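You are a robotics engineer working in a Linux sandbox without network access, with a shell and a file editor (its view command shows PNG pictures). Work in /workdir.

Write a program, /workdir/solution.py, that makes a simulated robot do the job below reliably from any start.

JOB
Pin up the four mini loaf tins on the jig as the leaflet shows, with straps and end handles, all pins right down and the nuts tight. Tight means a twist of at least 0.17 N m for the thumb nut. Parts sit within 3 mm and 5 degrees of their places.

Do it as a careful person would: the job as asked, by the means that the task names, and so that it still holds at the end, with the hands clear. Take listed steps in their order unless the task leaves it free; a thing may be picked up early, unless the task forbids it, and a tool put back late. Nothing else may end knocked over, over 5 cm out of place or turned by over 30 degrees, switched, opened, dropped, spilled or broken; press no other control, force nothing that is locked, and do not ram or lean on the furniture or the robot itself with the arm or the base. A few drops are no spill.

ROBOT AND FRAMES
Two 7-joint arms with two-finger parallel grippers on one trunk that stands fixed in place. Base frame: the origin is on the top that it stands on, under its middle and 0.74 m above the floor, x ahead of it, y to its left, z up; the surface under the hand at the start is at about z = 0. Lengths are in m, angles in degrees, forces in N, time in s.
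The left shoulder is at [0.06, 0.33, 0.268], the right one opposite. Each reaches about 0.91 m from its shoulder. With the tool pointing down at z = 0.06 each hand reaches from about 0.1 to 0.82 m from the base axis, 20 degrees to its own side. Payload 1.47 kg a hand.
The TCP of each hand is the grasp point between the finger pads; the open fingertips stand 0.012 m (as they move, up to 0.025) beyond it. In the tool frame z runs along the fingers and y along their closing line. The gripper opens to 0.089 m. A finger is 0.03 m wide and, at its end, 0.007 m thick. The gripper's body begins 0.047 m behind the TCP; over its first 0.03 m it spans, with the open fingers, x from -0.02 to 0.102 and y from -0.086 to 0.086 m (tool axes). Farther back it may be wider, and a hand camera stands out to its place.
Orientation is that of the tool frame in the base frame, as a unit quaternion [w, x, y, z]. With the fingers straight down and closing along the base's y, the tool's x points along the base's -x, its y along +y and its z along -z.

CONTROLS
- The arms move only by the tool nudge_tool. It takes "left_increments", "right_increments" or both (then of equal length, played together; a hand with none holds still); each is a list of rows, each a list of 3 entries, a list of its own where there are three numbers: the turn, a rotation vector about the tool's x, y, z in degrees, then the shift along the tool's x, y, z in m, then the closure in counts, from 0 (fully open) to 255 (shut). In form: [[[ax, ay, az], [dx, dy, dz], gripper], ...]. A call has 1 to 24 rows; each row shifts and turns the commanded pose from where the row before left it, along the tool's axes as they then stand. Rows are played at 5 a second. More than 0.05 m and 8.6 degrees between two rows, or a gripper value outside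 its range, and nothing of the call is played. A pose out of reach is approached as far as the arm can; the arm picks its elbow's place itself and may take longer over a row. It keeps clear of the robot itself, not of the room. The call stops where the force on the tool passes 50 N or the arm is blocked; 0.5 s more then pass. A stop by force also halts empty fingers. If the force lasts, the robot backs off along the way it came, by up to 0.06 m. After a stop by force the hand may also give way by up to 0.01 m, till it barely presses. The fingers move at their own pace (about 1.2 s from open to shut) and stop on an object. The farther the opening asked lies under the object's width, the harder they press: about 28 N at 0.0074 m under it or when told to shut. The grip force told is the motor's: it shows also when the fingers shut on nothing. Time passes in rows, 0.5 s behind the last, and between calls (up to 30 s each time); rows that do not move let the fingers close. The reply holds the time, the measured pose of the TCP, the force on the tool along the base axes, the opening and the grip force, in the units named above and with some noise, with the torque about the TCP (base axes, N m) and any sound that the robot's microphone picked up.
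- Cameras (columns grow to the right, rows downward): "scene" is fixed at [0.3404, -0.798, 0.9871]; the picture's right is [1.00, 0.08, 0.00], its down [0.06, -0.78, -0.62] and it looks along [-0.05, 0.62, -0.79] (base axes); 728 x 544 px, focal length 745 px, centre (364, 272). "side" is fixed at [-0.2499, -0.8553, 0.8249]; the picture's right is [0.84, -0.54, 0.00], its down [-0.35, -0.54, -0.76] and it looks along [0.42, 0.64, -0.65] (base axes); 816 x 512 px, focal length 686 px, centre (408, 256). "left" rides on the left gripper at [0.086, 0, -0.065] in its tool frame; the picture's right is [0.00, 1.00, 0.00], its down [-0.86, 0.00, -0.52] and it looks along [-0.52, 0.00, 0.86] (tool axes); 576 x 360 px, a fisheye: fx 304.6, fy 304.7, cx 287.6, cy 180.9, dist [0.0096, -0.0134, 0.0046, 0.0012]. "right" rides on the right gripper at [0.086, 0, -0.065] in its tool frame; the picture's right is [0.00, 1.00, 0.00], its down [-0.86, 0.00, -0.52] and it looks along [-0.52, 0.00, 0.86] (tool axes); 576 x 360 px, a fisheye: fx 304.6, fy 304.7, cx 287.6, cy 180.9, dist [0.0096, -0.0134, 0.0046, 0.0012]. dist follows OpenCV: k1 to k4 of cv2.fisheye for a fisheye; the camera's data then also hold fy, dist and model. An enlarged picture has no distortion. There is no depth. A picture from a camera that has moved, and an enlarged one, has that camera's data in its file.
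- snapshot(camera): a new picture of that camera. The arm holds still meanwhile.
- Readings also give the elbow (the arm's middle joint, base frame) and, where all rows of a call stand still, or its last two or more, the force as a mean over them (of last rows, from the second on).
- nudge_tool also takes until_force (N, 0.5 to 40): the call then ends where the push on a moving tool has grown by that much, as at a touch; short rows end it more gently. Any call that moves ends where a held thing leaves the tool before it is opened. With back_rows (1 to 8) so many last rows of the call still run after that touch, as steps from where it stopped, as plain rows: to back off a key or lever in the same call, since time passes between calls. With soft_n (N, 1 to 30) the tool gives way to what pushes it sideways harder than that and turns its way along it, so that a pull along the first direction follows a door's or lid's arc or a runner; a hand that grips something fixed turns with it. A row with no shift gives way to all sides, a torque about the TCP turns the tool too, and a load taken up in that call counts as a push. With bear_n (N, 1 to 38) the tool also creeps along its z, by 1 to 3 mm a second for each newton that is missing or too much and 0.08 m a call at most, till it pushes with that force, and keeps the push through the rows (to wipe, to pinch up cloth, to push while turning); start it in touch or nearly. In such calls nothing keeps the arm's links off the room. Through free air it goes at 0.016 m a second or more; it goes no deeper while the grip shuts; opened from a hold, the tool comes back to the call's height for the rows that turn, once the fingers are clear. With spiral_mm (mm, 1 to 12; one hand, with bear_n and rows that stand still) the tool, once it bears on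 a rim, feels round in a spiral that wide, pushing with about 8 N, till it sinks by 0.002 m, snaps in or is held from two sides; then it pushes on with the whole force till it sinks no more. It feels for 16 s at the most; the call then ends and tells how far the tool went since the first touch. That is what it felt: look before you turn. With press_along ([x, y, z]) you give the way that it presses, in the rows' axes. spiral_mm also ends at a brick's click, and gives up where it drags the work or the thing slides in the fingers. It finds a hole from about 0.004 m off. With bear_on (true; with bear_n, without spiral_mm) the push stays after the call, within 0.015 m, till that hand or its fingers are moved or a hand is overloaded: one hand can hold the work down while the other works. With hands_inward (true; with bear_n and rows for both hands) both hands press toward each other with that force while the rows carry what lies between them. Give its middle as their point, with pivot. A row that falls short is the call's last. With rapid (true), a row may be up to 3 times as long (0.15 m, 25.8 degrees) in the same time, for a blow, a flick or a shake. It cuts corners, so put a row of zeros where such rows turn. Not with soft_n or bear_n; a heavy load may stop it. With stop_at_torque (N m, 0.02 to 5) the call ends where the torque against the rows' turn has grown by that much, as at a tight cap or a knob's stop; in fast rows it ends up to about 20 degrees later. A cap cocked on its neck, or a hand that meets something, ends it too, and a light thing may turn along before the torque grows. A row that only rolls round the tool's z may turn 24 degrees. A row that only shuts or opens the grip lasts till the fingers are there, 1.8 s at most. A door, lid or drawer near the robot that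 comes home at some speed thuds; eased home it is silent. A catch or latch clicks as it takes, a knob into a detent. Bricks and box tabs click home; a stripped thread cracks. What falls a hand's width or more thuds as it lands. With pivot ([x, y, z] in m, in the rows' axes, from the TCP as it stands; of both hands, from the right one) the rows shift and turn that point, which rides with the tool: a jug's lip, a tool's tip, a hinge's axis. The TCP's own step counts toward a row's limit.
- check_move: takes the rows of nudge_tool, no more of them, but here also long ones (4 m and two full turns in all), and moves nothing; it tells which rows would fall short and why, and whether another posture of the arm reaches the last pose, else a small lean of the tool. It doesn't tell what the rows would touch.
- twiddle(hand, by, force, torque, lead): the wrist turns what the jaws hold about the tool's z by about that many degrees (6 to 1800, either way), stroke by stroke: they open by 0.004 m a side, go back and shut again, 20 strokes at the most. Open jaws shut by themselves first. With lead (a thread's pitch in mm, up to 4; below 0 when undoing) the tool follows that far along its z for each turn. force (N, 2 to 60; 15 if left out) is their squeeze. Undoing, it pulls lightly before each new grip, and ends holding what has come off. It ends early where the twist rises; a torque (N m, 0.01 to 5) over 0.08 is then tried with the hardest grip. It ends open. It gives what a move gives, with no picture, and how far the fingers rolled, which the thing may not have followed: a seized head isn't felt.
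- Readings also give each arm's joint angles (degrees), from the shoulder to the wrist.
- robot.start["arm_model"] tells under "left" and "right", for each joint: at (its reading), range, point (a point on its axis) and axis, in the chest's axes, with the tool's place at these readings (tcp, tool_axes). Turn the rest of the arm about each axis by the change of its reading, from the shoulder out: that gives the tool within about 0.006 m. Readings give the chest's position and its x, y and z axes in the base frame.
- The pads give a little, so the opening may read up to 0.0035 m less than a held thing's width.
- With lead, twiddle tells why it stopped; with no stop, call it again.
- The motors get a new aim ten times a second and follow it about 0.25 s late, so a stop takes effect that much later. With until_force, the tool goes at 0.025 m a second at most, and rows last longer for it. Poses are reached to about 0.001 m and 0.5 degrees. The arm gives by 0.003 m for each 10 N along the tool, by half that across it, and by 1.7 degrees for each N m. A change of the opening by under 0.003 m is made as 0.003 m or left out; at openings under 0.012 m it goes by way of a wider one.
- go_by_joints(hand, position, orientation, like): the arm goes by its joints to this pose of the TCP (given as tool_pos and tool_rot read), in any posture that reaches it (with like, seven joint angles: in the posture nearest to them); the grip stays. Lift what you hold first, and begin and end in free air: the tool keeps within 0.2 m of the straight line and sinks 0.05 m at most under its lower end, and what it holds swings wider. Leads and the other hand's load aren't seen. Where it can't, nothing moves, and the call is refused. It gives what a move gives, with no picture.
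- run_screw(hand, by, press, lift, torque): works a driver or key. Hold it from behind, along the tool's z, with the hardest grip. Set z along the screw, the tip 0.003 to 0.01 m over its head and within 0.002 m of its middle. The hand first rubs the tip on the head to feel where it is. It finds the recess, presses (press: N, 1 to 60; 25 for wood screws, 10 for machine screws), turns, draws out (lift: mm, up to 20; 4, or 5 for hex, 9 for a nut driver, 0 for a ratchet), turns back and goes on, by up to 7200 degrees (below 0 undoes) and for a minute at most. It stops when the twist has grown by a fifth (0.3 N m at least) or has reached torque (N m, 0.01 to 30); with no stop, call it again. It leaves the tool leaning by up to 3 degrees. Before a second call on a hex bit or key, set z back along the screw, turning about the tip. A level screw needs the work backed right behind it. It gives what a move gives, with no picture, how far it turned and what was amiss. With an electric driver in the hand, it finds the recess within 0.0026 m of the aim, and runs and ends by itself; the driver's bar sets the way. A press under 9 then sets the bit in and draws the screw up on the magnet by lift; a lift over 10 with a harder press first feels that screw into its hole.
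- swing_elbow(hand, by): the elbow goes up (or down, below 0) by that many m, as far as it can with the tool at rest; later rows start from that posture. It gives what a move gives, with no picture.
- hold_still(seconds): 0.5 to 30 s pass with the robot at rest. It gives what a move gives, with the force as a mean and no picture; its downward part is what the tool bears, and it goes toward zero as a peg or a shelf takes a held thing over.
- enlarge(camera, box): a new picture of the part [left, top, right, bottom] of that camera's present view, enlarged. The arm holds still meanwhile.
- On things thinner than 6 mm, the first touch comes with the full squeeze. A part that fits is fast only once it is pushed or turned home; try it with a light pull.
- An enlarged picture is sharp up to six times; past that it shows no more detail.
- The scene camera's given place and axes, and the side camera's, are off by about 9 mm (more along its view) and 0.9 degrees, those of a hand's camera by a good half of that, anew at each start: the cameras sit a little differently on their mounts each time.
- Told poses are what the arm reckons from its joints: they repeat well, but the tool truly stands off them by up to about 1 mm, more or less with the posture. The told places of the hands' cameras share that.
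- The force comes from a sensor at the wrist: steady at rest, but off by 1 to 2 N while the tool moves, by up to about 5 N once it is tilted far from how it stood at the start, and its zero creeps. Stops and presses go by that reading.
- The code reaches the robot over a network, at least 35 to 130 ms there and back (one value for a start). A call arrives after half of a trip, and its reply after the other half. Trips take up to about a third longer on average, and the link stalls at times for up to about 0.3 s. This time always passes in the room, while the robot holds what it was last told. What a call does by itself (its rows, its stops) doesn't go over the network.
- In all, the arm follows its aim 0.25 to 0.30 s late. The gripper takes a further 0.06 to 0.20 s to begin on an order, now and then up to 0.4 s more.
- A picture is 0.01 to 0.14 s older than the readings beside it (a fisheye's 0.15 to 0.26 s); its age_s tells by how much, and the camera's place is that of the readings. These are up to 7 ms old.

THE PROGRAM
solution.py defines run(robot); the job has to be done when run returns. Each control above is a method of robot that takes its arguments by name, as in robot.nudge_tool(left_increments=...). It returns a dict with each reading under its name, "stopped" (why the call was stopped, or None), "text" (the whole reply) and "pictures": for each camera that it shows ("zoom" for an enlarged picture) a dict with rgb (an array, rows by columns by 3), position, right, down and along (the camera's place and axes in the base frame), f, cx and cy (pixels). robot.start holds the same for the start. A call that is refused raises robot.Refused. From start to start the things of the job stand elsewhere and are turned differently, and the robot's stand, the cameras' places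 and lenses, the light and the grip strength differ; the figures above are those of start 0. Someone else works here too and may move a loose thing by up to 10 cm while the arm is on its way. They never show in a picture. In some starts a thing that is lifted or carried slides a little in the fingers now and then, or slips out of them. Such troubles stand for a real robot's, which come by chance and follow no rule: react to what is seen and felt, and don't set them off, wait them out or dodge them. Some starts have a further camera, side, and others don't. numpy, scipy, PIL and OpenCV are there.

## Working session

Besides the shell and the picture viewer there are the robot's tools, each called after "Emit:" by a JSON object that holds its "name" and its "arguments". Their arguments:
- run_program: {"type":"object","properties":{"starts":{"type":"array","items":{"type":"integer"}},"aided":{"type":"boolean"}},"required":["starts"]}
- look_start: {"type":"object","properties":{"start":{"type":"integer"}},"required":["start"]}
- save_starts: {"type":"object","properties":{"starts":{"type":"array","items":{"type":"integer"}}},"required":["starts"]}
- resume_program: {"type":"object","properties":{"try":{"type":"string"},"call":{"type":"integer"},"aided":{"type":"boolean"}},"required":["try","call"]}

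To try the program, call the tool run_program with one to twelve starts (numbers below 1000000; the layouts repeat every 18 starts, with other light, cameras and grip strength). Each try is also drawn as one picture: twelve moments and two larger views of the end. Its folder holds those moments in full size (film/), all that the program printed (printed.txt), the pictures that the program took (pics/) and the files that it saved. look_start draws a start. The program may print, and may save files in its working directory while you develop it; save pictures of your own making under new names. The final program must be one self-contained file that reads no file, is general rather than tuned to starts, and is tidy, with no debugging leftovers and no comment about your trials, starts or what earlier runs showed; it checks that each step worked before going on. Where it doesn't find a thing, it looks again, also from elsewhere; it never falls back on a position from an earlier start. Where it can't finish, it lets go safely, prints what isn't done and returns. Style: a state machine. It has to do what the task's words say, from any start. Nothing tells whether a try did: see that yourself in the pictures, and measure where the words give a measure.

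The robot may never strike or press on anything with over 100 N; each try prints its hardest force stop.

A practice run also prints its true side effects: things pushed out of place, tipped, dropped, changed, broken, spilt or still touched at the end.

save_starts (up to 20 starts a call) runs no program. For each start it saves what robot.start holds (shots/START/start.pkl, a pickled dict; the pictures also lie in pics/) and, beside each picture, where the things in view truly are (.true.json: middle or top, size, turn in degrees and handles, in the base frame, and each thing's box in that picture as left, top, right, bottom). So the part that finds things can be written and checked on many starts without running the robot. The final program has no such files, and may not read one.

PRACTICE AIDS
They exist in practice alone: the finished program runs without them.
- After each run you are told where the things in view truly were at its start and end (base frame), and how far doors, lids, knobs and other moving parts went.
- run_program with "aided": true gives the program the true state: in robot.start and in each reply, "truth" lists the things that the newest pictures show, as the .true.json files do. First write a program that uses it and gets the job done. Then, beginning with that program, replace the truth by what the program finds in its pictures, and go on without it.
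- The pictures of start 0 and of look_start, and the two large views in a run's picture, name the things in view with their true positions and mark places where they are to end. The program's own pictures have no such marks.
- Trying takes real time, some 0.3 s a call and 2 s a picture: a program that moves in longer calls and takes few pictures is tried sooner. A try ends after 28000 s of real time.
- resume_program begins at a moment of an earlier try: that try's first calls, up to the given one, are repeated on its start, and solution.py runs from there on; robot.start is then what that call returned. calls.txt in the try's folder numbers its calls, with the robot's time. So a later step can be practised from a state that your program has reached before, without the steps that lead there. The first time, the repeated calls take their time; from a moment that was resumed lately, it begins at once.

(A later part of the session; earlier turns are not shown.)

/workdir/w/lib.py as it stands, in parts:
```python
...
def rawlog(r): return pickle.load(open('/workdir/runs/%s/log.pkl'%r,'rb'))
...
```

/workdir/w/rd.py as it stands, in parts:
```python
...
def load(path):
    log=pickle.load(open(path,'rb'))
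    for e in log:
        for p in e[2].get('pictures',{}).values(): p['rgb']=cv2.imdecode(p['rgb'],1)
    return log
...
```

```bash
cd /workdir; cat w/lib.py; ls w
```

```text
import glob,pickle,sys
for f in sorted(glob.glob('/workdir/src/*.py')): exec(compile(open(f).read(),f,'exec'),globals())
sys.path.insert(0,'/workdir/w')
from rd import load,save
np.set_printoptions(precision=4,suppress=True,linewidth=200)
def toolview(pic,reading,side,mount):
    axes=np.eye(4); axes[:3,:3]=np.stack([pic['right'],pic['down'],pic['along']],-1)
    return View(pic,pose(reading[side+'_tool_pos'],turn_of(axes@inverse(CAMERA_MOUNT))),mount,reading[side+"_width"])
def frames(log):
    reading=log[0][2]
    for i,(n,k,d,_) in enumerate(log):
        if 'left_tool_pos' in d: reading=d
        if n in('snapshot','enlarge') and k['camera'] in('left','right'):
            yield i,n,k['camera'],list(d['pictures'].values())[0],reading,d.get('truth')
def draw(view,items,scale=1):
    im=cv2.resize(view.lens['rgb'],None,fx=scale,fy=scale,interpolation=cv2.INTER_CUBIC)
    for outline,place,text,col in items:
        px=(view.pixels(apply(place,outline[:,:3]))+0.5)*scale-0.5
        for p in px:
            if np.all(np.abs(p)<5000): cv2.circle(im,tuple(int(round(v*16)) for v in p),14,col,-1,cv2.LINE_AA,4)
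        c=px.mean(0)
        if text and np.all(np.abs(c)<5000): cv2.putText(im,text,tuple(int(v) for v in c),0,0.45,col,1,cv2.LINE_AA)
    return im
def sheet(name,ims,cols):
    h=max(i.shape[0] for i in ims); w=max(i.shape[1] for i in ims)
    W=np.zeros((h*(-(-len(ims)//cols)),w*cols,3),np.uint8)
    for k,i in enumerate(ims): W[k//cols*h:k//cols*h+i.shape[0],k%cols*w:k%cols*w+i.shape[1]]=i
    save(name,W)
def rawlog(r): return pickle.load(open('/workdir/runs/%s/log.pkl'%r,'rb'))
class Views(dict):
    def __getitem__(s,k):
        f,cal=dict.__getitem__(s,k); pic=dict(f[3]); pic['rgb']=cv2.imdecode(pic['rgb'],1)
        return (toolview(pic,f[4],f[2],cal[f[2]][0]),cal[f[2]][1],f[5],f[4][f[2]+'_width'],f[1])
    def kind(s,k): return dict.__getitem__(s,k)[0][1]
def run_views(r):
    L=rawlog(r)
    try: cal=pickle.load(open('/workdir/runs/%s/cal.pkl'%r,'rb'))
    except Exception: cal={s:(CAMERA_MOUNT,None) for s in('left','right')}
    V=Views({f[0]:(f,cal) for f in frames(L)}); V.log=L
    return V
def ortho(view,jig,x0,x1,y0,y1,z,res=0.0005):
    y,x=np.meshgrid(np.arange(y1,y0,-res),np.arange(x1,x0,-res))
    px=view.pixels(apply(jig,np.stack([x,y,0*x+z],-1))).astype(np.float32)
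    im=cv2.remap(view.lens['rgb'],px,None,cv2.INTER_CUBIC); im=np.clip(255*(im/255.)**0.7,0,255).astype(np.uint8)
    for g in np.arange(np.ceil(x0/.02)*.02,x1,.02):
        r=int(round((x1-g)/res)); im[r:r+1,::4]=(0,255,255); cv2.putText(im,'%d'%round(g*1000),(0,r),0,.35,(255,255,0))
    for g in np.arange(np.ceil(y0/.02)*.02,y1,.02):
        c=int(round((y1-g)/res)); im[::4,c:c+1]=(0,255,255); cv2.putText(im,'%d'%round(g*1000),(c,10),0,.35,(255,255,0))
    cv2.putText(im,'z=%g eye %s'%(z,np.round(apply(inverse(jig),view.eye),2)),(30,im.shape[0]-5),0,.45,(255,255,255))
    return im
a.png
b.png
ba.py
base.py
build.sh
checks.pkl
d1.py
d2.py
d3.py
d4.py
d5.py
d6.py
data.pkl
devtail.py
drop.py
ed.py
exp.py
lay.py
lib.py
logrobot.py
m1.png
mkdata.py
mont.py
o1.txt
o2.txt
o3.txt
probe.py
probe2.py
rd.py
scenes0.png
scenes1.png
show.sh
src_v1
src_v2
t1.py
t10.py
t11.py
t12.py
t13.py
t14.py
t15.py
t16.py
t17.py
t18.py
t19.py
t2.py
t20.py
t21.py
t22.py
t23.py
t24.py
t25.py
t26.py
t3.py
t4.py
t5.py
t6.py
t7.py
t8.py
t9.py
tw.py
txt.py
```

```bash
cd /workdir; cat > w/q1.py <<'E'
from lib import *
L=rawlog('016_start2')
for i in range(512,522):
    n,k,d,_=L[i]
    print(i,n,len(k.get('right_increments',[])),d.get('right_tool_pos'),d.get('right_tool_rot'),d.get('right_joint angles'),d.get('right_elbow'), d.get('left_tool_pos'))
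    if i>=519 or n=='check_move': print('   ',d['text'][:700] if n!='enlarge' else '')
E
cd w; python3 q1.py; cd ..; ls runs/016_start2; ls runs/016_start2/film
```

```text
512 nudge_tool 2 [0.2688, 0.1667, 0.119] [-0.001, 1.0, 0.001, -0.003] [7.0, 50.8, 76.0, 105.9, -53.3, 69.2, 100.8] [0.2868, -0.2511, 0.4431] [0.3799, 0.2998, 0.5996]
513 nudge_tool 9 [0.2694, 0.1668, 0.1067] [0.002, 1.0, 0.0, 0.001] [8.0, 51.1, 74.3, 106.2, -54.1, 68.1, 101.3] [0.288, -0.2471, 0.4411] [0.3799, 0.2998, 0.5996]
514 nudge_tool 3 [0.269, 0.1669, 0.1284] [0.001, 1.0, 0.001, 0.002] [7.1, 49.3, 76.2, 105.4, -51.9, 69.7, 100.3] [0.282, -0.2509, 0.4499] [0.3799, 0.2998, 0.5996]
515 swing_elbow 0 [0.2695, 0.1668, 0.1281] [0.002, 1.0, -0.001, 0.002] [42.4, 21.6, 27.3, 108.7, -12.6, 52.7, 75.9] [0.1549, -0.2099, 0.5227] [0.3798, 0.2998, 0.5996]
516 check_move 8 None None None None None
    every row is in reach
517 nudge_tool 20 [0.3814, -0.2397, 0.0502] [-0.165, 0.827, 0.318, 0.432] [107.0, -46.2, -137.8, 176.4, -36.6, -46.9, -56.3] [0.1631, -0.5481, 0.443] [0.3799, 0.2998, 0.5996]
518 check_move 13 None None None None None
    every row is in reach
519 enlarge 0 None None None None None
    
520 nudge_tool 3 [0.3802, -0.241, 0.0523] [-0.165, 0.827, 0.319, 0.432] [105.8, -45.4, -137.5, 176.8, -37.4, -46.2, -55.8] [0.1589, -0.547, 0.446] [0.3799, 0.2998, 0.5996]
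    t: 701.7
left_tool_pos: [0.3799, 0.2998, 0.5996]
left_tool_rot: [-0.001, 1.0, -0.001, 0.001]
left_wrist_force: [0.2, -0.2, 0.0]
left_moment: [0.01, 0.03, -0.02]
left_width: 0.0888
left_grip_force: 0.1
left_joint angles: [25.4, -3.3, -17.9, 52.3, -1.5, 130.7, 6.4]
left_elbow: [0.0971, 0.3299, 0.5629]
right_tool_pos: [0.3802, -0.241, 0.0523]
right_tool_rot: [-0.165, 0.827, 0.319, 0.432]
right_wrist_force: [0.0, -0.9, -0.4]
right_moment: [0.12, -0.07, 0.09]
right_width: 0.0249
right_grip_force: 0.1
right_joint angles: [105.8, -45.4, -137.5, 176.8, -37.4, -46.2, -55.8]
right_elbow: [0.1589, -0.547, 0.446]
right hand out of reach, approached as far as the arm can: row 1 (row 1: the arm would meet
521 nudge_tool 3 [0.3802, -0.241, 0.0522] [-0.165, 0.827, 0.318, 0.432] [105.9, -45.5, -137.5, 176.7, -37.4, -46.2, -55.8] [0.1589, -0.547, 0.446] [0.3799, 0.2998, 0.5996]
    t: 702.5
left_tool_pos: [0.3799, 0.2998, 0.5996]
left_tool_rot: [-0.001, 1.0, -0.001, 0.001]
left_wrist_force: [0.2, -0.3, -0.2]
left_moment: [0.02, 0.02, -0.02]
left_width: 0.0888
left_grip_force: 0.0
left_joint angles: [25.4, -3.3, -17.9, 52.3, -1.5, 130.7, 6.4]
left_elbow: [0.0971, 0.3299, 0.5629]
right_tool_pos: [0.3802, -0.241, 0.0522]
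right_tool_rot: [-0.165, 0.827, 0.318, 0.432]
right_wrist_force: [0.0, -1.0, -0.5]
right_moment: [0.13, -0.08, 0.1]
right_width: 0.0249
right_grip_force: 0.1
right_joint angles: [105.9, -45.5, -137.5, 176.7, -37.4, -46.2, -55.8]
right_elbow: [0.1589, -0.547, 0.446]
right hand out of reach, approached as far as the arm can: row 1 (row 1: the arm would meet
cal.pkl
calls.txt
film
film.png
log.pkl
notes.pkl
out.txt
pics
printed.txt
solution.py
00_0s.png
01_30s.png
02_72s.png
03_100s.png
04_130s.png
05_166s.png
06_235s.png
07_293s.png
08_364s.png
09_453s.png
10_622s.png
11_719s.png
```

```bash
cd /workdir; grep -v "no way" runs/016_start13/out.txt | cut -c1-200 | awk '/======== 6 /{f=1} f' | grep -v "nudge_tool {'until" | head -150
```

```text
 509.6 #372 next_step ======== 6 pin [-0.032 -0.117]
 509.6 #372 search 
      #376 spot (-0.104 -0.256 z25 l0 y0) (-0.105 -0.301 z25 l0 y0) (-0.019 -0.255 z25 l0 y0) (-0.061 -0.256 z25 l0 y0) (-0.061 -0.300 z25 l0 y0) (0.024 -0.300 z25 l0 y0) (-0.019 -0.300 z25 l0 y0) (0.
 516.3 #376 approach 
      #376 to_seat 180 errands [('l', 1.1), ('l', 1.1), ('l', 1.1)]
      #381 look 0.82 d [-0.8 -0.6  0. ]  
 522.7 #382 grasp left part (-0.019 -0.256 z25 l0 y-180) facing 0 lean -15 cost 1.09 -> seat 45 -15 
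 527.3 #385 carry w 0.0136 f 28.3
      #388 in_grip 0.82 d [ 0.8 -0.  -0.1] [ 0.1 -0.5 -0. ] 
      #388 sight_socket [ 1.2 -0.1]
      #393 nudge_tool {'bear_n': 12, 'spiral_mm': 3.5} [0.2713, 0.3352, 0.0916] F [1.0, -0.1, 1.1] w 0.0136 row 2 (left): it sank and bears again, or is held from two sides ['the left tool went since 
 547.8 #394 check [0.2713, 0.3352, 0.0916]
      #399 touch_top -1.2
 555.6 #399 next_step ======== 7 pin [ 0.032 -0.117]
 555.6 #399 approach 
      #399 to_seat 158 errands [('l', 0.6), ('l', 0.6), ('l', 0.6)]
      #403 look 0.92 d [-0.6 -0.5  0. ]  
 561.7 #404 grasp left part (0.024 -0.256 z25 l0 y-225) facing -45 lean 0 cost 0.60 -> seat -0 0 
 566.4 #407 carry w 0.0136 f 27.6
      #410 in_grip 0.75 d [ 1.1 -0.  -1.3] [-0.5  2.9  0. ] 
      #410 sight_socket [ 0.4 -0.3]
 578.0 #414 check [0.3361, 0.3317, 0.0941]
      #419 touch_top -1.0
 585.7 #419 next_step ======== 8 pin [-0.032 -0.039]
 585.7 #419 approach 
      #419 to_seat 136 errands [('l', 1.4), ('l', 1.4), ('l', 1.4)]
      #424 look 0.84 d [-0.9  0.4 -0. ]  
 590.9 #425 grasp left part (-0.062 -0.256 z25 l0 y-180) facing 0 lean -15 cost 1.41 -> seat 45 -15 
 595.6 #428 carry w 0.0136 f 27.8
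      FORCED DROP at [-0.1069 -0.1078  0.0735] share 0.57
 601.6 #432 recover !!!!!!!! forced drop
 604.9 #435 search 
      #445 spot (0.025 -0.301 z25 l0 y0) (-0.018 -0.301 z25 l0 y0) (-0.113 -0.230 z0 l90 y-178)
 615.0 #445 approach 
      #445 to_seat 114 errands [('l', 1.5), ('l', 1.6), ('l', 1.6)]
      #450 look 0.94 d [-0.8  0.8 -0. ] (-0.105 -0.255 z25 l0 y-225) 
 627.4 #451 grasp left part (-0.105 -0.255 z25 l0 y-225) facing -45 lean -15 cost 1.47 -> seat -0 -15 
 632.5 #454 carry w 0.0136 f 28.0
      #457 in_grip 0.88 d [ 0.7  0.  -0.2] [ 0.2 -0.1  0. ] 
      #457 sight_socket [0.4 0. ]
 644.6 #461 check [0.2741, 0.4111, 0.092]
      #466 touch_top -1.1
 652.4 #466 next_step ======== 9 pin [ 0.032 -0.039]
 652.4 #466 approach 
      #466 to_seat 93 errands [('l', 1.1), ('l', 1.1), ('l', 1.1)]
      #471 look 0.92 d [-0.7  0.9  0. ] (0.024 -0.300 z25 l0 y-225) 
 658.7 #472 grasp left part (0.024 -0.300 z25 l0 y-225) facing -45 lean 0 cost 1.06 -> seat -0 -0 
 663.9 #475 carry w 0.0136 f 28.6
      FORCED DROP at [ 0.0391 -0.2995  0.0714] share 0.05
 667.4 #479 recover !!!!!!!! forced drop
 671.0 #482 search 
      #497 spot (-0.062 -0.300 z25 l0 y0) (-0.019 -0.300 z25 l0 y0) (-0.101 -0.301 z29 l5 y-0) (0.025 -0.334 z4 l180 y180)
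 675.6 #497 approach 
      #497 to_seat 70 errands [('l', 1.1), ('l', 1.1), ('l', 1.1)]
      #501 look 0.91 d [0.2 0.1 0. ] (-0.019 -0.300 z25 l0 y-225) 
 687.5 #502 grasp left part (-0.019 -0.300 z25 l0 y-225) facing -45 lean 0 cost 1.09 -> seat -0 0 
 692.7 #505 carry w 0.0136 f 27.7
      #508 in_grip 0.83 d [ 0.3 -0.1 -0.1] [-0.7  0.5 -0. ] 
      #508 sight_socket [ 0.9 -0.1]
 707.7 #513 check [0.3335, 0.4102, 0.0928]
      #518 touch_top -1.2
 715.4 #518 next_step ======== 10 pin [-0.032  0.039]
 715.4 #518 approach 
      #518 to_seat 47 errands [('l', 1.4), ('l', 1.5), ('l', 1.8)]
      #522 look 0.89 d [-0.  -0.4  0. ] (-0.062 -0.301 z25 l0 y0) 
 721.3 #523 grasp left part (-0.062 -0.301 z25 l0 y-180) facing 0 lean 0 cost 1.39 -> seat 90 0 
 726.6 #526 carry w 0.0136 f 27.9
      #528 nudge_tool {} [0.418, 0.4881, 0.1092] F [1.9, 0.5, -0.2] w 0.0 row 24 (left): the held thing left the tool 
 732.3 #528 recover !!!!!!!! the left arm did not get there (stopped in row 24 (left hand): the held thing left the tool; the commanded pose is now the measured one)
 735.8 #531 search 
      #537 spot (0.120 0.057 z0 l90 y-91)
 740.0 #537 approach 
      #537 to_seat 24 errands [('l', 1.8), ('l', 1.8), ('l', 1.9)]
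      #542 look 0.91 d [-3.3  0.  -3.6] (-0.105 -0.301 z25 l0 y0) 
      #544 look 0.91 d [-0.3  0.3 -0. ] (-0.105 -0.300 z25 l0 y-225) 
 752.4 #545 grasp left part (-0.105 -0.300 z25 l0 y-225) facing -45 lean -10 cost 1.81 -> seat 45 -10 
 757.6 #548 carry w 0.0136 f 28.1
      #550 nudge_tool {} [0.4195, 0.4898, 0.1057] F [1.1, 0.2, 0.0] w 0.0 row 24 (left): the held thing left the tool 
 763.1 #550 recover !!!!!!!! the left arm did not get there (stopped in row 24 (left hand): the held thing left the tool; the commanded pose is now the measured one)
 766.5 #553 search 
      #564 spot (0.109 0.058 z0 l90 y-94) (0.116 0.033 z2 l86 y-95)
 772.2 #564 approach 
      #564 to_seat 0 errands []
      #604 to_lay_by 0 errands []
 772.2 #604 drag 
      #604 drags 792 errands [('l', 0.2), ('l', 0.2), ('l', 0.2)]
      #608 look 0.78 d [0.3 0.3 0. ] (0.026 -0.333 z4 l180 y180) 
      #612 nudge_tool {} [0.3527, 0.123, 0.0869] F [2.0, 0.3, -0.3] w 0.0035 row 3 (left): the held thing left the tool 
 811.8 #612 recover !!!!!!!! the left arm did not get there (stopped in row 3 (left hand): the held thing left the tool; the commanded pose is now the measured one)
 814.3 #614 search 
      #625 spot (0.027 -0.327 z4 l180 y180)
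 819.2 #625 approach 
      #625 to_seat 0 errands []
      #665 to_lay_by 0 errands []
 819.2 #665 drag 
      #665 drags 792 errands [('l', 0.3), ('l', 0.3), ('l', 0.3)]
      #669 look 0.79 d [0.  0.3 0. ] (0.027 -0.327 z4 l180 y180) 
 862.3 #673 recover !!!!!!!! the pin lay where it could not be gripped
 864.8 #675 search 
      #686 spot (0.027 -0.327 z4 l180 y180)
 868.7 #686 approach 
      #686 to_seat 0 errands []
      #726 to_lay_by 0 errands []
 868.7 #726 drag 
      #726 drags 792 errands [('l', 0.3), ('l', 0.3), ('l', 0.3)]
      #730 look 0.79 d [ 0.1 -0.   0. ] (0.027 -0.327 z4 l180 y180) 
 911.8 #734 recover !!!!!!!! the pin lay where it could not be gripped
 914.5 #736 search 
      #747 spot (0.064 -0.339 z0 l90 y16)
 918.9 #747 approach 
      #747 to_seat 2 errands [('l', 4.7), ('l', 5.6)]
      #751 look 0.86 d [ 0.  -0.8  0. ] (0.064 -0.339 z0 l90 y15) 
 930.2 #752 grasp left part (0.064 -0.339 z0 l90 y15) facing 15 lean 55 cost 4.70 -> seat 135 -35 
 936.6 #755 carry w 0.0136 f 27.8
      #759 in_grip 0.82 d [ 0.8 -0.  -0.6] [-1.2  1.8 -0. ] 
      #759 sight_socket [0. 0.]
 954.8 #763 check [0.2523, 0.5044, 0.0913]
      #768 touch_top -1.1
 963.3 #768 next_step ======== 11 pin [0.032 0.039]
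 963.3 #768 approach 
      #768 to_seat 0 errands []
      #800 to_lay_by 0 errands []
 963.3 #800 drag 
      #800 drags 576 errands [('l', 2.6), ('l', 3.0)]
      #805 look 0.00 d [0. 0. 0.] (-0.113 -0.230 z0 l90 y-178) 
 987.8 #805 recover !!!!!!!! the pin was no longer where it had been seen
 991.1 #807 search 
      #814 spot (-0.114 -0.231 z0 l90 y-176)
 997.8 #814 approach 
      #814 to_seat 0 errands []
      #846 to_lay_by 0 errands []
 997.8 #846 drag 
      #846 drags 576 errands [('l', 3.0), ('l', 4.7)]
      #852 look 0.83 d [ 0.4  0.3 -0. ] (-0.113 -0.231 z0 l90 y-175) 
1038.8 #856 recover !!!!!!!! the pin lay where it could not be gripped
1041.3 #858 search 
      #865 spot (-0.137 -0.225 z0 l90 y-177)
1046.2 #865 approach 
      #865 to_seat 0 errands []
      #897 to_lay_by 3 errands [('l', 4.2), ('l', 4.5), ('l', 4.6)]
1063.5 #899 drag 
      #899 drags 576 errands [('l', 1.6), ('l', 1.7), ('l', 1.7)]
      #905 look 0.71 d [-0.5  1.1 -0. ] (-0.138 -0.224 z0 l90 y-179) 
1089.2 #910 recover !!!!!!!! the pin lay where it could not be gripped
1091.8 #912 search 
      #920 spot (-0.144 -0.236 z0 l90 y180)
1101.9 #920 approach 
      #920 to_seat 0 errands []
      #952 to_lay_by 8 errands [('l', 2.7), ('l', 3.3), ('l', 3.4)]
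      #958 look 0.74 d [-0.6  0.2 -0. ] (-0.145 -0.236 z-0 l90 y-179) 
```

```bash
cd /workdir; grep -v "no way" runs/016_start13/out.txt | cut -c1-200 | awk '/#958 look/{f=1} f' | grep -v "nudge_tool {'until" | head -110
```

```text
      #958 look 0.74 d [-0.6  0.2 -0. ] (-0.145 -0.236 z-0 l90 y-179) 
1131.5 #959 grasp left part (-0.145 -0.236 z-0 l90 y-179) facing 1 lean -15 cost 2.73 -> LAYBY [0.11 0.3  0.01] 150 -15 
1134.0 #961 recover !!!!!!!! the fingers did not close on the pin
1136.8 #963 search 
      #973 spot (-0.144 -0.237 z0 l90 y-180)
1147.6 #973 approach 
      #973 to_seat 0 errands []
      #1005 to_lay_by 8 errands [('l', 3.3), ('l', 3.4), ('l', 4.0)]
      #1010 look 0.87 d [0.8 0.6 0. ] (-0.143 -0.236 z0 l90 y-179) 
1168.6 #1011 grasp left part (-0.143 -0.236 z0 l90 y-179) facing 181 lean 15 cost 3.30 -> LAYBY [0.   0.4  0.01] -0 15 
1172.3 #1013 recover !!!!!!!! the fingers did not close on the pin
1175.0 #1015 search 
      #1024 spot (-0.143 -0.236 z0 l90 y-179)
1180.0 #1024 approach 
      #1024 to_seat 0 errands []
      #1056 to_lay_by 7 errands [('l', 3.4), ('l', 4.0), ('l', 4.6)]
      #1062 look 0.75 d [0.1 0.6 0. ] (-0.143 -0.236 z0 l90 y-179) 
1204.7 #1063 grasp left part (-0.143 -0.236 z0 l90 y-179) facing 181 lean 35 cost 4.57 -> LAYBY [0.   0.4  0.01] -0 35 
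1209.9 #1066 carry w 0.0133 f 28.0
1224.6 #1070 lay_by 
1229.2 #1072 recover !!!!!!!! the pin had to be gripped afresh
1230.5 #1073 search 
      #1079 spot (-0.012 0.399 z-0 l90 y-0)
1237.6 #1079 approach 
      #1079 to_seat 2 errands [('l', 3.8), ('l', 5.5)]
      #1083 look 0.87 d [-0.4  0.4 -0. ] (-0.013 0.400 z-0 l90 y-1) 
1245.2 #1084 grasp left part (-0.013 0.400 z-0 l90 y-1) facing -1 lean 55 cost 3.78 -> seat -45 -35 
1250.8 #1087 carry w 0.0133 f 27.8
      #1091 in_grip 0.87 d [ 0.1 -0.4 -0.5] [-0.4 -1.   0. ] 
      #1091 sight_socket [0. 0.]
1265.3 #1095 check [0.3474, 0.4738, 0.0911]
      #1100 touch_top -1.7
1274.2 #1100 next_step ======== 12 pin [-0.032  0.117]
1274.2 #1100 approach 
      #1100 to_seat 0 errands []
      #1130 to_lay_by 0 errands []
1274.2 #1130 drag 
      #1130 drags 360 errands []
1274.2 #1130 search 
      #1135 spot 
1296.1 #1135 search 
      #1138 nudge_tool {} [0.1754, 0.2085, 0.1641] F [1.6, 1.3, 1.2] w 0.0886 None ['left hand out of reach, approached as far as the arm can:row 8 (row 8: joint 1, 7 at its end (1 is at the shoulder)
1304.2 #1138 recover !!!!!!!! the left arm did not get there (out of reach)
1304.2 #1138 search 
      #1143 spot 
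1307.6 #1143 search 
      #1149 spot 
1316.0 #1149 search 
      #1153 spot 
1320.5 #1153 search 
      #1157 spot 
1324.7 #1157 search 
      #1161 spot 
1327.1 #1161 search 
      #1171 spot (0.115 0.033 z-0 l90 y-93) (0.109 0.058 z0 l90 y-93)
1333.2 #1171 approach 
      #1171 to_seat 0 errands []
      #1187 to_lay_by 0 errands []
1333.2 #1187 drag 
      #1187 drags 360 errands []
1333.2 #1187 search 
      #1197 spot (0.118 0.033 z0 l90 y-93)
1348.9 #1197 approach 
      #1197 to_seat 0 errands []
      #1205 to_lay_by 0 errands []
1348.9 #1205 drag 
      #1205 drags 108 errands []
1348.9 #1205 search 
      #1211 spot 
1362.2 #1211 search 
      #1221 spot 
1370.3 #1221 search 
      #1231 spot 
1379.4 #1231 search 
      #1241 spot 
1387.1 #1241 search 
      #1245 spot 
1401.8 #1245 search 
      #1251 spot 
1411.0 #1251 search 
      #1255 spot 
1414.4 #1255 search 
      #1260 spot 
1423.2 #1260 search 
      #1263 spot 
1426.8 #1263 search 
      #1266 spot 
1429.8 #1266 search 
      #1269 spot 
1435.4 #1269 search 
      #1279 spot (0.109 0.058 z0 l90 y-94) (0.115 0.026 z0 l90 y86)
1440.6 #1279 approach 
      #1279 to_seat 0 errands []
      #1295 to_lay_by 0 errands []
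1440.6 #1295 drag 
      #1295 drags 360 errands []
1440.6 #1295 search 
      #1302 spot 
1457.9 #1302 search 
      #1308 spot 
1465.5 #1308 search 
      #1313 spot 
1471.5 #1313 search 
      #1322 spot 
1478.4 #1322 search 
      #1332 spot 
1484.8 #1332 search 
      #1336 spot 
1499.1 #1336 search 
      #1346 spot 
```

View /workdir/runs/016_start13/film.png

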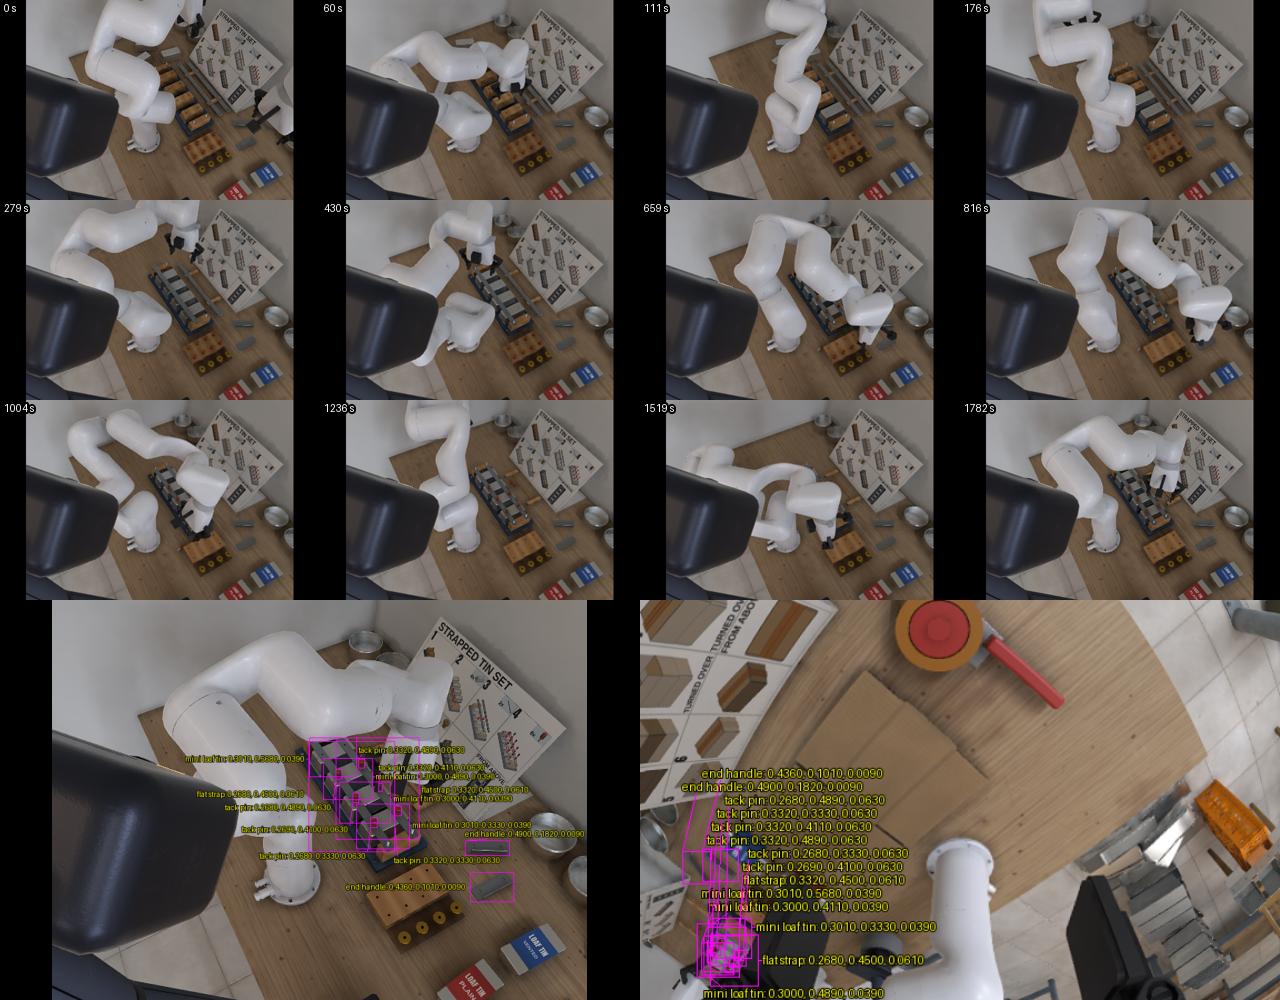

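```bash
cd /workdir; cut -c1-200 runs/016_start12/out.txt | grep -v "nudge_tool {'until" | awk '{k=$1" "$2" "$3" "$4; if(k==p && $1=="no"){c++; next} if(c) print "   ...+"c; c=0; p=k; print}' | head -90
```

```text
   0.0 #0 find_jig 
  13.4 #5 calibrate 
      #24 calibrate_hand ('left', array([0.3001, 0.25  , 0.0008]), np.float64(0.05))
  41.3 #24 next_step ======== 0 tin [ 0.    -0.117]
  41.3 #24 search 
      #28 spot (0.010 0.288 z-0 l0 y-195) (-0.011 0.469 z0 l0 y12) (-0.138 0.255 z-0 l0 y-209)
  46.1 #28 approach 
      #28 to_seat 68 errands [('l', 1.9), ('l', 2.1), ('l', 2.5)]
      #32 look 0.96 d [-0.1 -1.3 -0. ]  
  51.7 #33 grasp left part (0.010 0.286 z-0 l0 y-195) facing -15 lean 0 cost 1.86 -> seat 0 0 
  57.8 #36 carry w 0.0500 f 26.7
      #40 in_grip 0.96 d [-0.6  0.1  0.6] [-0.1  0.3  0.1] 
  72.9 #44 check [0.3012, 0.1329, 0.0642]
      #46 look 0.95 d [ 1.1 -0.2 -0. ]  
  74.7 #46 next_step ======== 1 tin [ 0.    -0.039]
  74.7 #46 approach 
      #46 to_seat 38 errands [('l', 2.7), ('l', 2.9), ('l', 3.1)]
      #50 look 0.94 d [ 0.6 -0.9  0. ]  
  82.0 #51 grasp left part (-0.137 0.254 z0 l0 y-209) facing 151 lean -0 cost 2.72 -> seat 0 0 
  87.8 #54 carry w 0.0500 f 26.7
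      #58 in_grip 0.96 d [ 0.6 -0.1  0.4] [ 0.1 -0.2  0.1] 
 105.0 #62 check [0.2997, 0.2112, 0.0631]
      #64 look 0.97 d [ 0.8  0.1 -0. ]  
 106.9 #64 next_step ======== 2 tin [0.    0.039]
 106.9 #64 approach 
      #64 to_seat 14 errands [('l', 3.0), ('l', 3.5), ('l', 3.6)]
         no way (room) way_in l [0.29 0.72 0.05] f12 l0
   ...+1
         no way (arm) <genexpr> l [0.3  0.29 0.07] f0 l-15
         no way (room) <genexpr> l [0.3  0.29 0.07] f0 l-15
   ...+5
         no way (arm) <genexpr> l [0.32 0.29 0.06] f0 l0
         no way (room) <genexpr> l [0.32 0.29 0.06] f0 l0
   ...+5
         no way (room) way_in l [0.27 0.71 0.05] f12 l0
   ...+1
      #76 look 0.96 d [ 0.6  0.6 -0. ]  
 124.4 #77 grasp left part (-0.010 0.470 z-0 l0 y12) facing 192 lean -15 cost 4.18 -> seat 0 -15 
 130.5 #80 carry w 0.0503 f 27.0
      #83 nudge_tool {} [0.2008, 0.2924, 0.1219] F [10.0, 0.6, 2.5] w 0.0011 row 11 (left): the held thing left the tool 
 138.9 #83 recover !!!!!!!! the left arm did not get there (stopped in row 11 (left hand): the held thing left the tool; the commanded pose is now the measured one)
 143.8 #86 search 
      #92 spot (-0.128 0.066 z-0 l0 y58) (-0.214 0.385 z-1 l0 y47)
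 147.1 #92 approach 
      #92 to_seat 32 errands [('l', 1.9), ('l', 2.4), ('l', 2.5)]
         no way (room) <genexpr> l [0.3  0.29 0.06] f0 l0
      #96 look 0.92 d [ 0.7 -0.5  0.9] (-0.213 0.385 z0 l0 y46) 
 158.0 #97 grasp left part (-0.213 0.385 z0 l0 y46) facing 46 lean -0 cost 1.91 -> seat 0 0 
 165.3 #100 carry w 0.0496 f 25.7
         no way (room) carry l [0.3  0.29 0.11] f0 l0
      #104 in_grip 0.95 d [ 0.6 -0.1  0.4] [ 0.1 -0.4  0.1] 
 180.9 #108 check [0.2991, 0.2895, 0.0649]
      #110 look 0.95 d [-0.2 -0.  -0. ]  
 182.8 #110 next_step ======== 3 tin [0.    0.117]
 182.8 #110 approach 
      #110 to_seat 8 errands [('l', 6.4), ('l', 7.0), ('l', 7.3)]
         no way (room) way_in l [0.18 0.33 0.05] f58 l0
   ...+6
      #119 to_lay_by 5 errands [('l', 6.4)]
         no way (arm) way_in l [0.16 0.3  0.05] f238 l30
 190.1 #121 drag 
      #121 drags 216 errands [('l', 3.2), ('l', 3.3), ('l', 3.4)]
         no way (arm) way_in l [0.17 0.31 0.07] f-60 l-20
   ...+3
         no way (room) way_in l [0.17 0.33 0.07] f270 l-20
         no way (arm) way_in l [0.17 0.33 0.07] f90 l20
   ...+1
         no way (room) way_in l [0.17 0.3  0.07] f270 l20
         no way (arm) way_in l [0.17 0.3  0.07] f90 l-20
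   ...+1
         no way (room) way_in l [0.17 0.32 0.07] f240 l20
   ...+1
 193.5 #130 search 
      #136 spot (-0.128 0.066 z0 l0 y58)
 198.6 #136 approach 
      #136 to_seat 2 errands []
      #144 to_lay_by 2 errands []
 198.6 #144 drag 
      #144 drags 216 errands [('l', 5.2), ('l', 5.3), ('l', 5.4)]
         no way (arm) way_in l [0.17 0.31 0.07] f-60 l-20
   ...+3
         no way (room) way_in l [0.17 0.33 0.07] f270 l-20
         no way (arm) way_in l [0.17 0.33 0.07] f90 l20
   ...+1
         no way (room) way_in l [0.17 0.3  0.07] f270 l20
         no way (arm) way_in l [0.17 0.3  0.07] f90 l-20
   ...+1
 207.6 #153 search 
      #158 spot (-0.129 0.066 z-0 l0 y58)
 211.4 #158 approach 
```

```bash
cd /workdir; cut -c1-200 runs/016_start1/out.txt | grep -v "nudge_tool {'until" | awk '{k=$1" "$2" "$3" "$4; if(k==p && $1=="no"){c++; next} if(c) print "   ...+"c; c=0; p=k; print}' | awk '/======== 3 /{f=1} f' | head -70
```

```text
 250.5 #153 next_step ======== 3 tin [0.    0.117]
 250.5 #153 approach 
      #153 to_seat 6 errands [('r', 4.2), ('r', 4.5), ('r', 4.5)]
         no way (room) way_in r [0.1  0.24 0.05] f8 l-30
         no way (arm) way_in r [0.13 0.24 0.05] f188 l30
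   ...+1
         no way (room) way_in l [0.1  0.24 0.05] f8 l-30
   ...+2
      #165 to_lay_by 5 errands [('r', 7.4), ('r', 7.6), ('r', 7.7)]
         no way (room) way_in r [0.1  0.24 0.05] f8 l-30
         no way (arm) way_in r [0.13 0.24 0.05] f188 l30
   ...+1
 262.9 #168 drag 
      #168 drags 432 errands [('r', 1.5), ('r', 1.5), ('r', 1.6)]
         no way (arm) way_in r [0.1  0.25 0.07] f180 l20
   ...+4
         no way (room) way_in r [0.1  0.25 0.07] f270 l-20
   ...+6
 268.2 #174 search 
      #182 spot (-0.202 0.188 z-0 l0 y8)
 272.6 #182 approach 
      #182 to_seat 2 errands []
      #190 to_lay_by 2 errands []
 272.6 #190 drag 
      #190 drags 432 errands [('r', 3.5), ('r', 3.5), ('r', 3.6)]
         no way (arm) way_in r [0.1  0.25 0.07] f180 l20
   ...+4
         no way (room) way_in r [0.1  0.25 0.07] f270 l-20
   ...+6
 291.8 #197 search 
      #201 spot (-0.202 0.188 z-0 l0 y8)
 294.8 #201 approach 
      #201 to_seat 2 errands []
      #209 to_lay_by 2 errands []
 294.8 #209 drag 
      #209 drags 432 errands [('r', 1.8), ('r', 1.8), ('r', 1.9)]
         no way (arm) way_in r [0.1  0.25 0.07] f30 l20
   ...+6
         no way (room) way_in r [0.1  0.25 0.07] f270 l-20
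   ...+8
 315.3 #218 search 
      #222 spot (-0.202 0.188 z-0 l0 y8)
 318.4 #222 approach 
      #222 to_seat 2 errands []
      #230 to_lay_by 2 errands []
 318.4 #230 drag 
      #230 drags 432 errands [('r', 7.5), ('r', 7.5), ('r', 7.6)]
         no way (arm) way_in r [0.1  0.25 0.07] f180 l20
   ...+4
         no way (room) way_in r [0.1  0.25 0.07] f270 l-20
   ...+6
 338.4 #238 search 
      #243 spot 
 341.7 #243 search 
      #248 spot (-0.205 0.190 z-0 l0 y8)
 348.4 #248 approach 
      #248 to_seat 1 errands []
      #256 to_lay_by 1 errands []
 348.4 #256 drag 
      #256 drags 432 errands []
 348.4 #256 search 
      #263 spot (-0.207 0.186 z0 l0 y8)
 376.7 #263 approach 
      #263 to_seat 1 errands []
      #271 to_lay_by 1 errands []
 376.7 #271 drag 
      #271 drags 432 errands [('r', 1.7), ('r', 1.7), ('r', 1.7)]
         no way (arm) way_in r [0.08 0.24 0.07] f0 l-20
   ...+5
         no way (room) way_in l [0.09 0.25 0.07] f-60 l-20
```

```bash
cd /workdir; cat w/t16.py; ls shots; python3 - <<'E'
import json,glob
for s in range(18):
    f=glob.glob('/workdir/shots/%d/pics/*.true.json'%s)
    T={}
    for x in f:
        d=json.load(open(x))
        for o in (d if isinstance(d,list) else d.get('things',d.get('truth',[]))):
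            if o.get('name') in('mini loaf tin','end handle'):
                c=o.get('centre') or o.get('middle'); T[(o['name'][:3],round(c[0],3),round(c[1],3))]=o.get('yaw',o.get('turn'))
    print(s,sorted(T.items()))
E
```

```text
exec(open('/workdir/w/lib.py').read())
import time
class Fake:
    class Refused(Exception): pass
    def __init__(s,start): s.start=start
    def check_move(s,**k): return {'text':''}
def setup(r):
    L=load('/workdir/runs/%s/log.pkl'%r); cal=pickle.load(open('/workdir/runs/%s/cal.pkl'%r,'rb'))
    job=Job(Fake(L[0][2]))
    for h in job.hands: h.mount,h.jig=cal[h.side]
    job.bench.jig=job.able_hands()[0].jig
    return job
def show(job,name,E,t):
    b=job.bench
    print('  ',name,'%.1fs'%(time.time()-t),len(E),'|'.join(' %s c%.1f f%.0f l%.0f -> %s f%.0f l%.0f '%(e.hand.side[0],e.cost,yaw_of(e.pick),lean_of(e.pick)*np.sign(e.pick[2,0]),np.round(b.local(e.goals[0][:3,3])[:2],2),yaw_of(e.goals[0]@e.grip),lean_of(e.goals[0]@e.grip)*np.sign((e.goals[0]@e.grip)[2,0])) for e in best_of(E)[:2]))
def test(job,kind,x,y,level,yaw,lean,seat,which='sld'):
    b=job.bench; p=b.jig@flat(x,y,0,yaw)@pose(turn=(0,lean,0)); p=shifted(p,z=level-kind.footing(p)); p=shifted(p,*(apply(b.jig,(x,y,0))-kind.centre(p))[:2])
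    b.loose[kind]=[p]; P=Planner(b,job.able_hands(),kind,STEPS[seat][1]); print(kind.name,x,y,level,'yaw',yaw,'lean',lean)
    for c,f in (('s',P.to_seat),('l',P.to_lay_by),('d',P.drags)):
        if c in which: t=time.time(); show(job,f.__name__,f(),t)
    b.loose[kind]=[]
if __name__=='__main__':
  for r in ('014_start2','014_start8'):
    job=setup(r); print('=====',r,job.bench.jig[:2,3])
    test(job,PIN,-0.03,-0.26,0.025,0,0,8,'s')
    for yaw in (0,90,180,270): test(job,PIN,-0.11,-0.1,0,yaw,90,8,'sl' if yaw<100 else 's')
    test(job,PIN,0,-0.23,0,0,90,8)
    test(job,PIN,0,-0.22,0,90,90,8)
    test(job,PIN,-0.1,-0.1,0,0,180,8,'sl')
    test(job,NUT,0.1,-0.3,0,30,73,17,'sl')
    test(job,NUT,0.1,-0.3,0,30,180,17,'sl')
    if r=='014_start2': test(job,TIN,0.094-0.3,0.236-0.05,0,20,0,0)
0
1
10
11
12
13
14
15
16
17
2
3
4
5
6
7
8
9
0 [(('end', 0.418, -0.294), -114.0), (('end', 0.493, -0.36), -90.0), (('min', 0.055, 0.139), -73.0), (('min', 0.237, 0.362), 168.0), (('min', 0.317, 0.203), -100.0), (('min', 0.407, 0.342), 24.0)]
1 [(('end', 0.415, -0.327), -101.0), (('end', 0.478, -0.229), -82.0), (('min', 0.094, 0.236), 98.0), (('min', 0.25, 0.453), 32.0), (('min', 0.381, 0.308), -80.0), (('min', 0.459, 0.402), -82.0)]
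2 [(('end', 0.43, -0.183), -105.0), (('end', 0.487, -0.288), -102.0), (('min', 0.138, 0.209), 155.0), (('min', 0.24, 0.46), 104.0), (('min', 0.403, 0.305), -114.0), (('min', 0.414, 0.451), -95.0)]
3 [(('end', 0.456, 0.199), 57.0), (('end', 0.472, 0.075), -88.0), (('min', 0.073, 0.749), -122.0), (('min', 0.087, 0.578), -55.0), (('min', 0.345, 0.815), -82.0), (('min', 0.375, 0.727), -86.0)]
4 [(('end', 0.447, -0.018), -96.0), (('end', 0.473, -0.094), -74.0), (('min', 0.142, 0.693), 137.0), (('min', 0.166, 0.509), -8.0), (('min', 0.293, 0.665), -82.0), (('min', 0.369, 0.503), -104.0)]
5 [(('end', 0.454, -0.315), -106.0), (('end', 0.478, -0.179), -82.0), (('min', 0.185, 0.274), 122.0), (('min', 0.248, 0.408), -111.0), (('min', 0.337, 0.303), -86.0), (('min', 0.458, 0.476), 62.0)]
6 [(('end', 0.45, -0.115), -104.0), (('end', 0.489, -0.017), -98.0), (('min', 0.099, 0.616), 91.0), (('min', 0.165, 0.496), -89.0), (('min', 0.29, 0.657), 128.0), (('min', 0.36, 0.532), -65.0)]
7 [(('end', 0.43, 0.164), -95.0), (('end', 0.47, 0.073), -68.0), (('min', 0.132, 0.665), 164.0), (('min', 0.166, 0.842), 109.0), (('min', 0.348, 0.735), -68.0), (('min', 0.399, 0.869), 99.0)]
8 [(('end', 0.421, 0.184), -94.0), (('end', 0.466, 0.078), -80.0), (('min', 0.135, 0.677), -122.0), (('min', 0.174, 0.817), -158.0), (('min', 0.398, 0.873), 27.0), (('min', 0.443, 0.734), -97.0)]
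9 [(('end', 0.435, 0.083), -76.0), (('end', 0.502, 0.18), -79.0), (('min', 0.124, 0.64), -41.0), (('min', 0.252, 0.883), -176.0), (('min', 0.384, 0.709), -77.0), (('min', 0.394, 0.882), -41.0)]
10 [(('end', 0.483, 0.092), -100.0), (('end', 0.499, 0.187), -71.0), (('min', 0.091, 0.717), 1.0), (('min', 0.212, 0.847), 123.0), (('min', 0.32, 0.715), -88.0), (('min', 0.394, 0.848), 76.0)]
11 [(('end', 0.432, -0.227), -80.0), (('end', 0.436, -0.327), -65.0), (('min', 0.098, 0.213), 77.0), (('min', 0.223, 0.396), -107.0), (('min', 0.425, 0.484), -141.0), (('min', 0.458, 0.328), -111.0)]
12 [(('end', 0.431, -0.135), -77.0), (('end', 0.489, -0.028), -106.0), (('min', 0.087, 0.635), -44.0), (('min', 0.162, 0.504), -119.0), (('min', 0.289, 0.719), -78.0), (('min', 0.31, 0.537), -105.0)]
13 [(('end', 0.436, 0.101), -92.0), (('end', 0.49, 0.182), -121.0), (('min', 0.077, 0.626), -42.0), (('min', 0.247, 0.754), -76.0), (('min', 0.321, 0.86), -112.0), (('min', 0.41, 0.717), -98.0)]
14 [(('end', 0.483, -0.243), -89.0), (('end', 0.495, -0.312), -74.0), (('min', 0.188, 0.432), 116.0), (('min', 0.225, 0.338), -91.0), (('min', 0.32, 0.481), -171.0), (('min', 0.377, 0.31), -102.0)]
15 [(('end', 0.421, 0.211), -84.0), (('end', 0.459, 0.126), -75.0), (('min', 0.133, 0.703), -66.0), (('min', 0.214, 0.845), -77.0), (('min', 0.394, 0.895), -99.0), (('min', 0.479, 0.742), -91.0)]
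16 [(('end', 0.438, 0.123), -120.0), (('end', 0.443, 0.203), 83.0), (('min', 0.075, 0.612), 13.0), (('min', 0.221, 0.809), -132.0), (('min', 0.393, 0.731), 115.0), (('min', 0.449, 0.868), -127.0)]
17 [(('end', 0.309, -0.063), -74.0), (('end', 0.475, 0.105), -97.0), (('min', 0.079, 0.566), -122.0), (('min', 0.21, 0.748), 145.0), (('min', 0.341, 0.75), 47.0), (('min', 0.36, 0.627), -78.0)]
```

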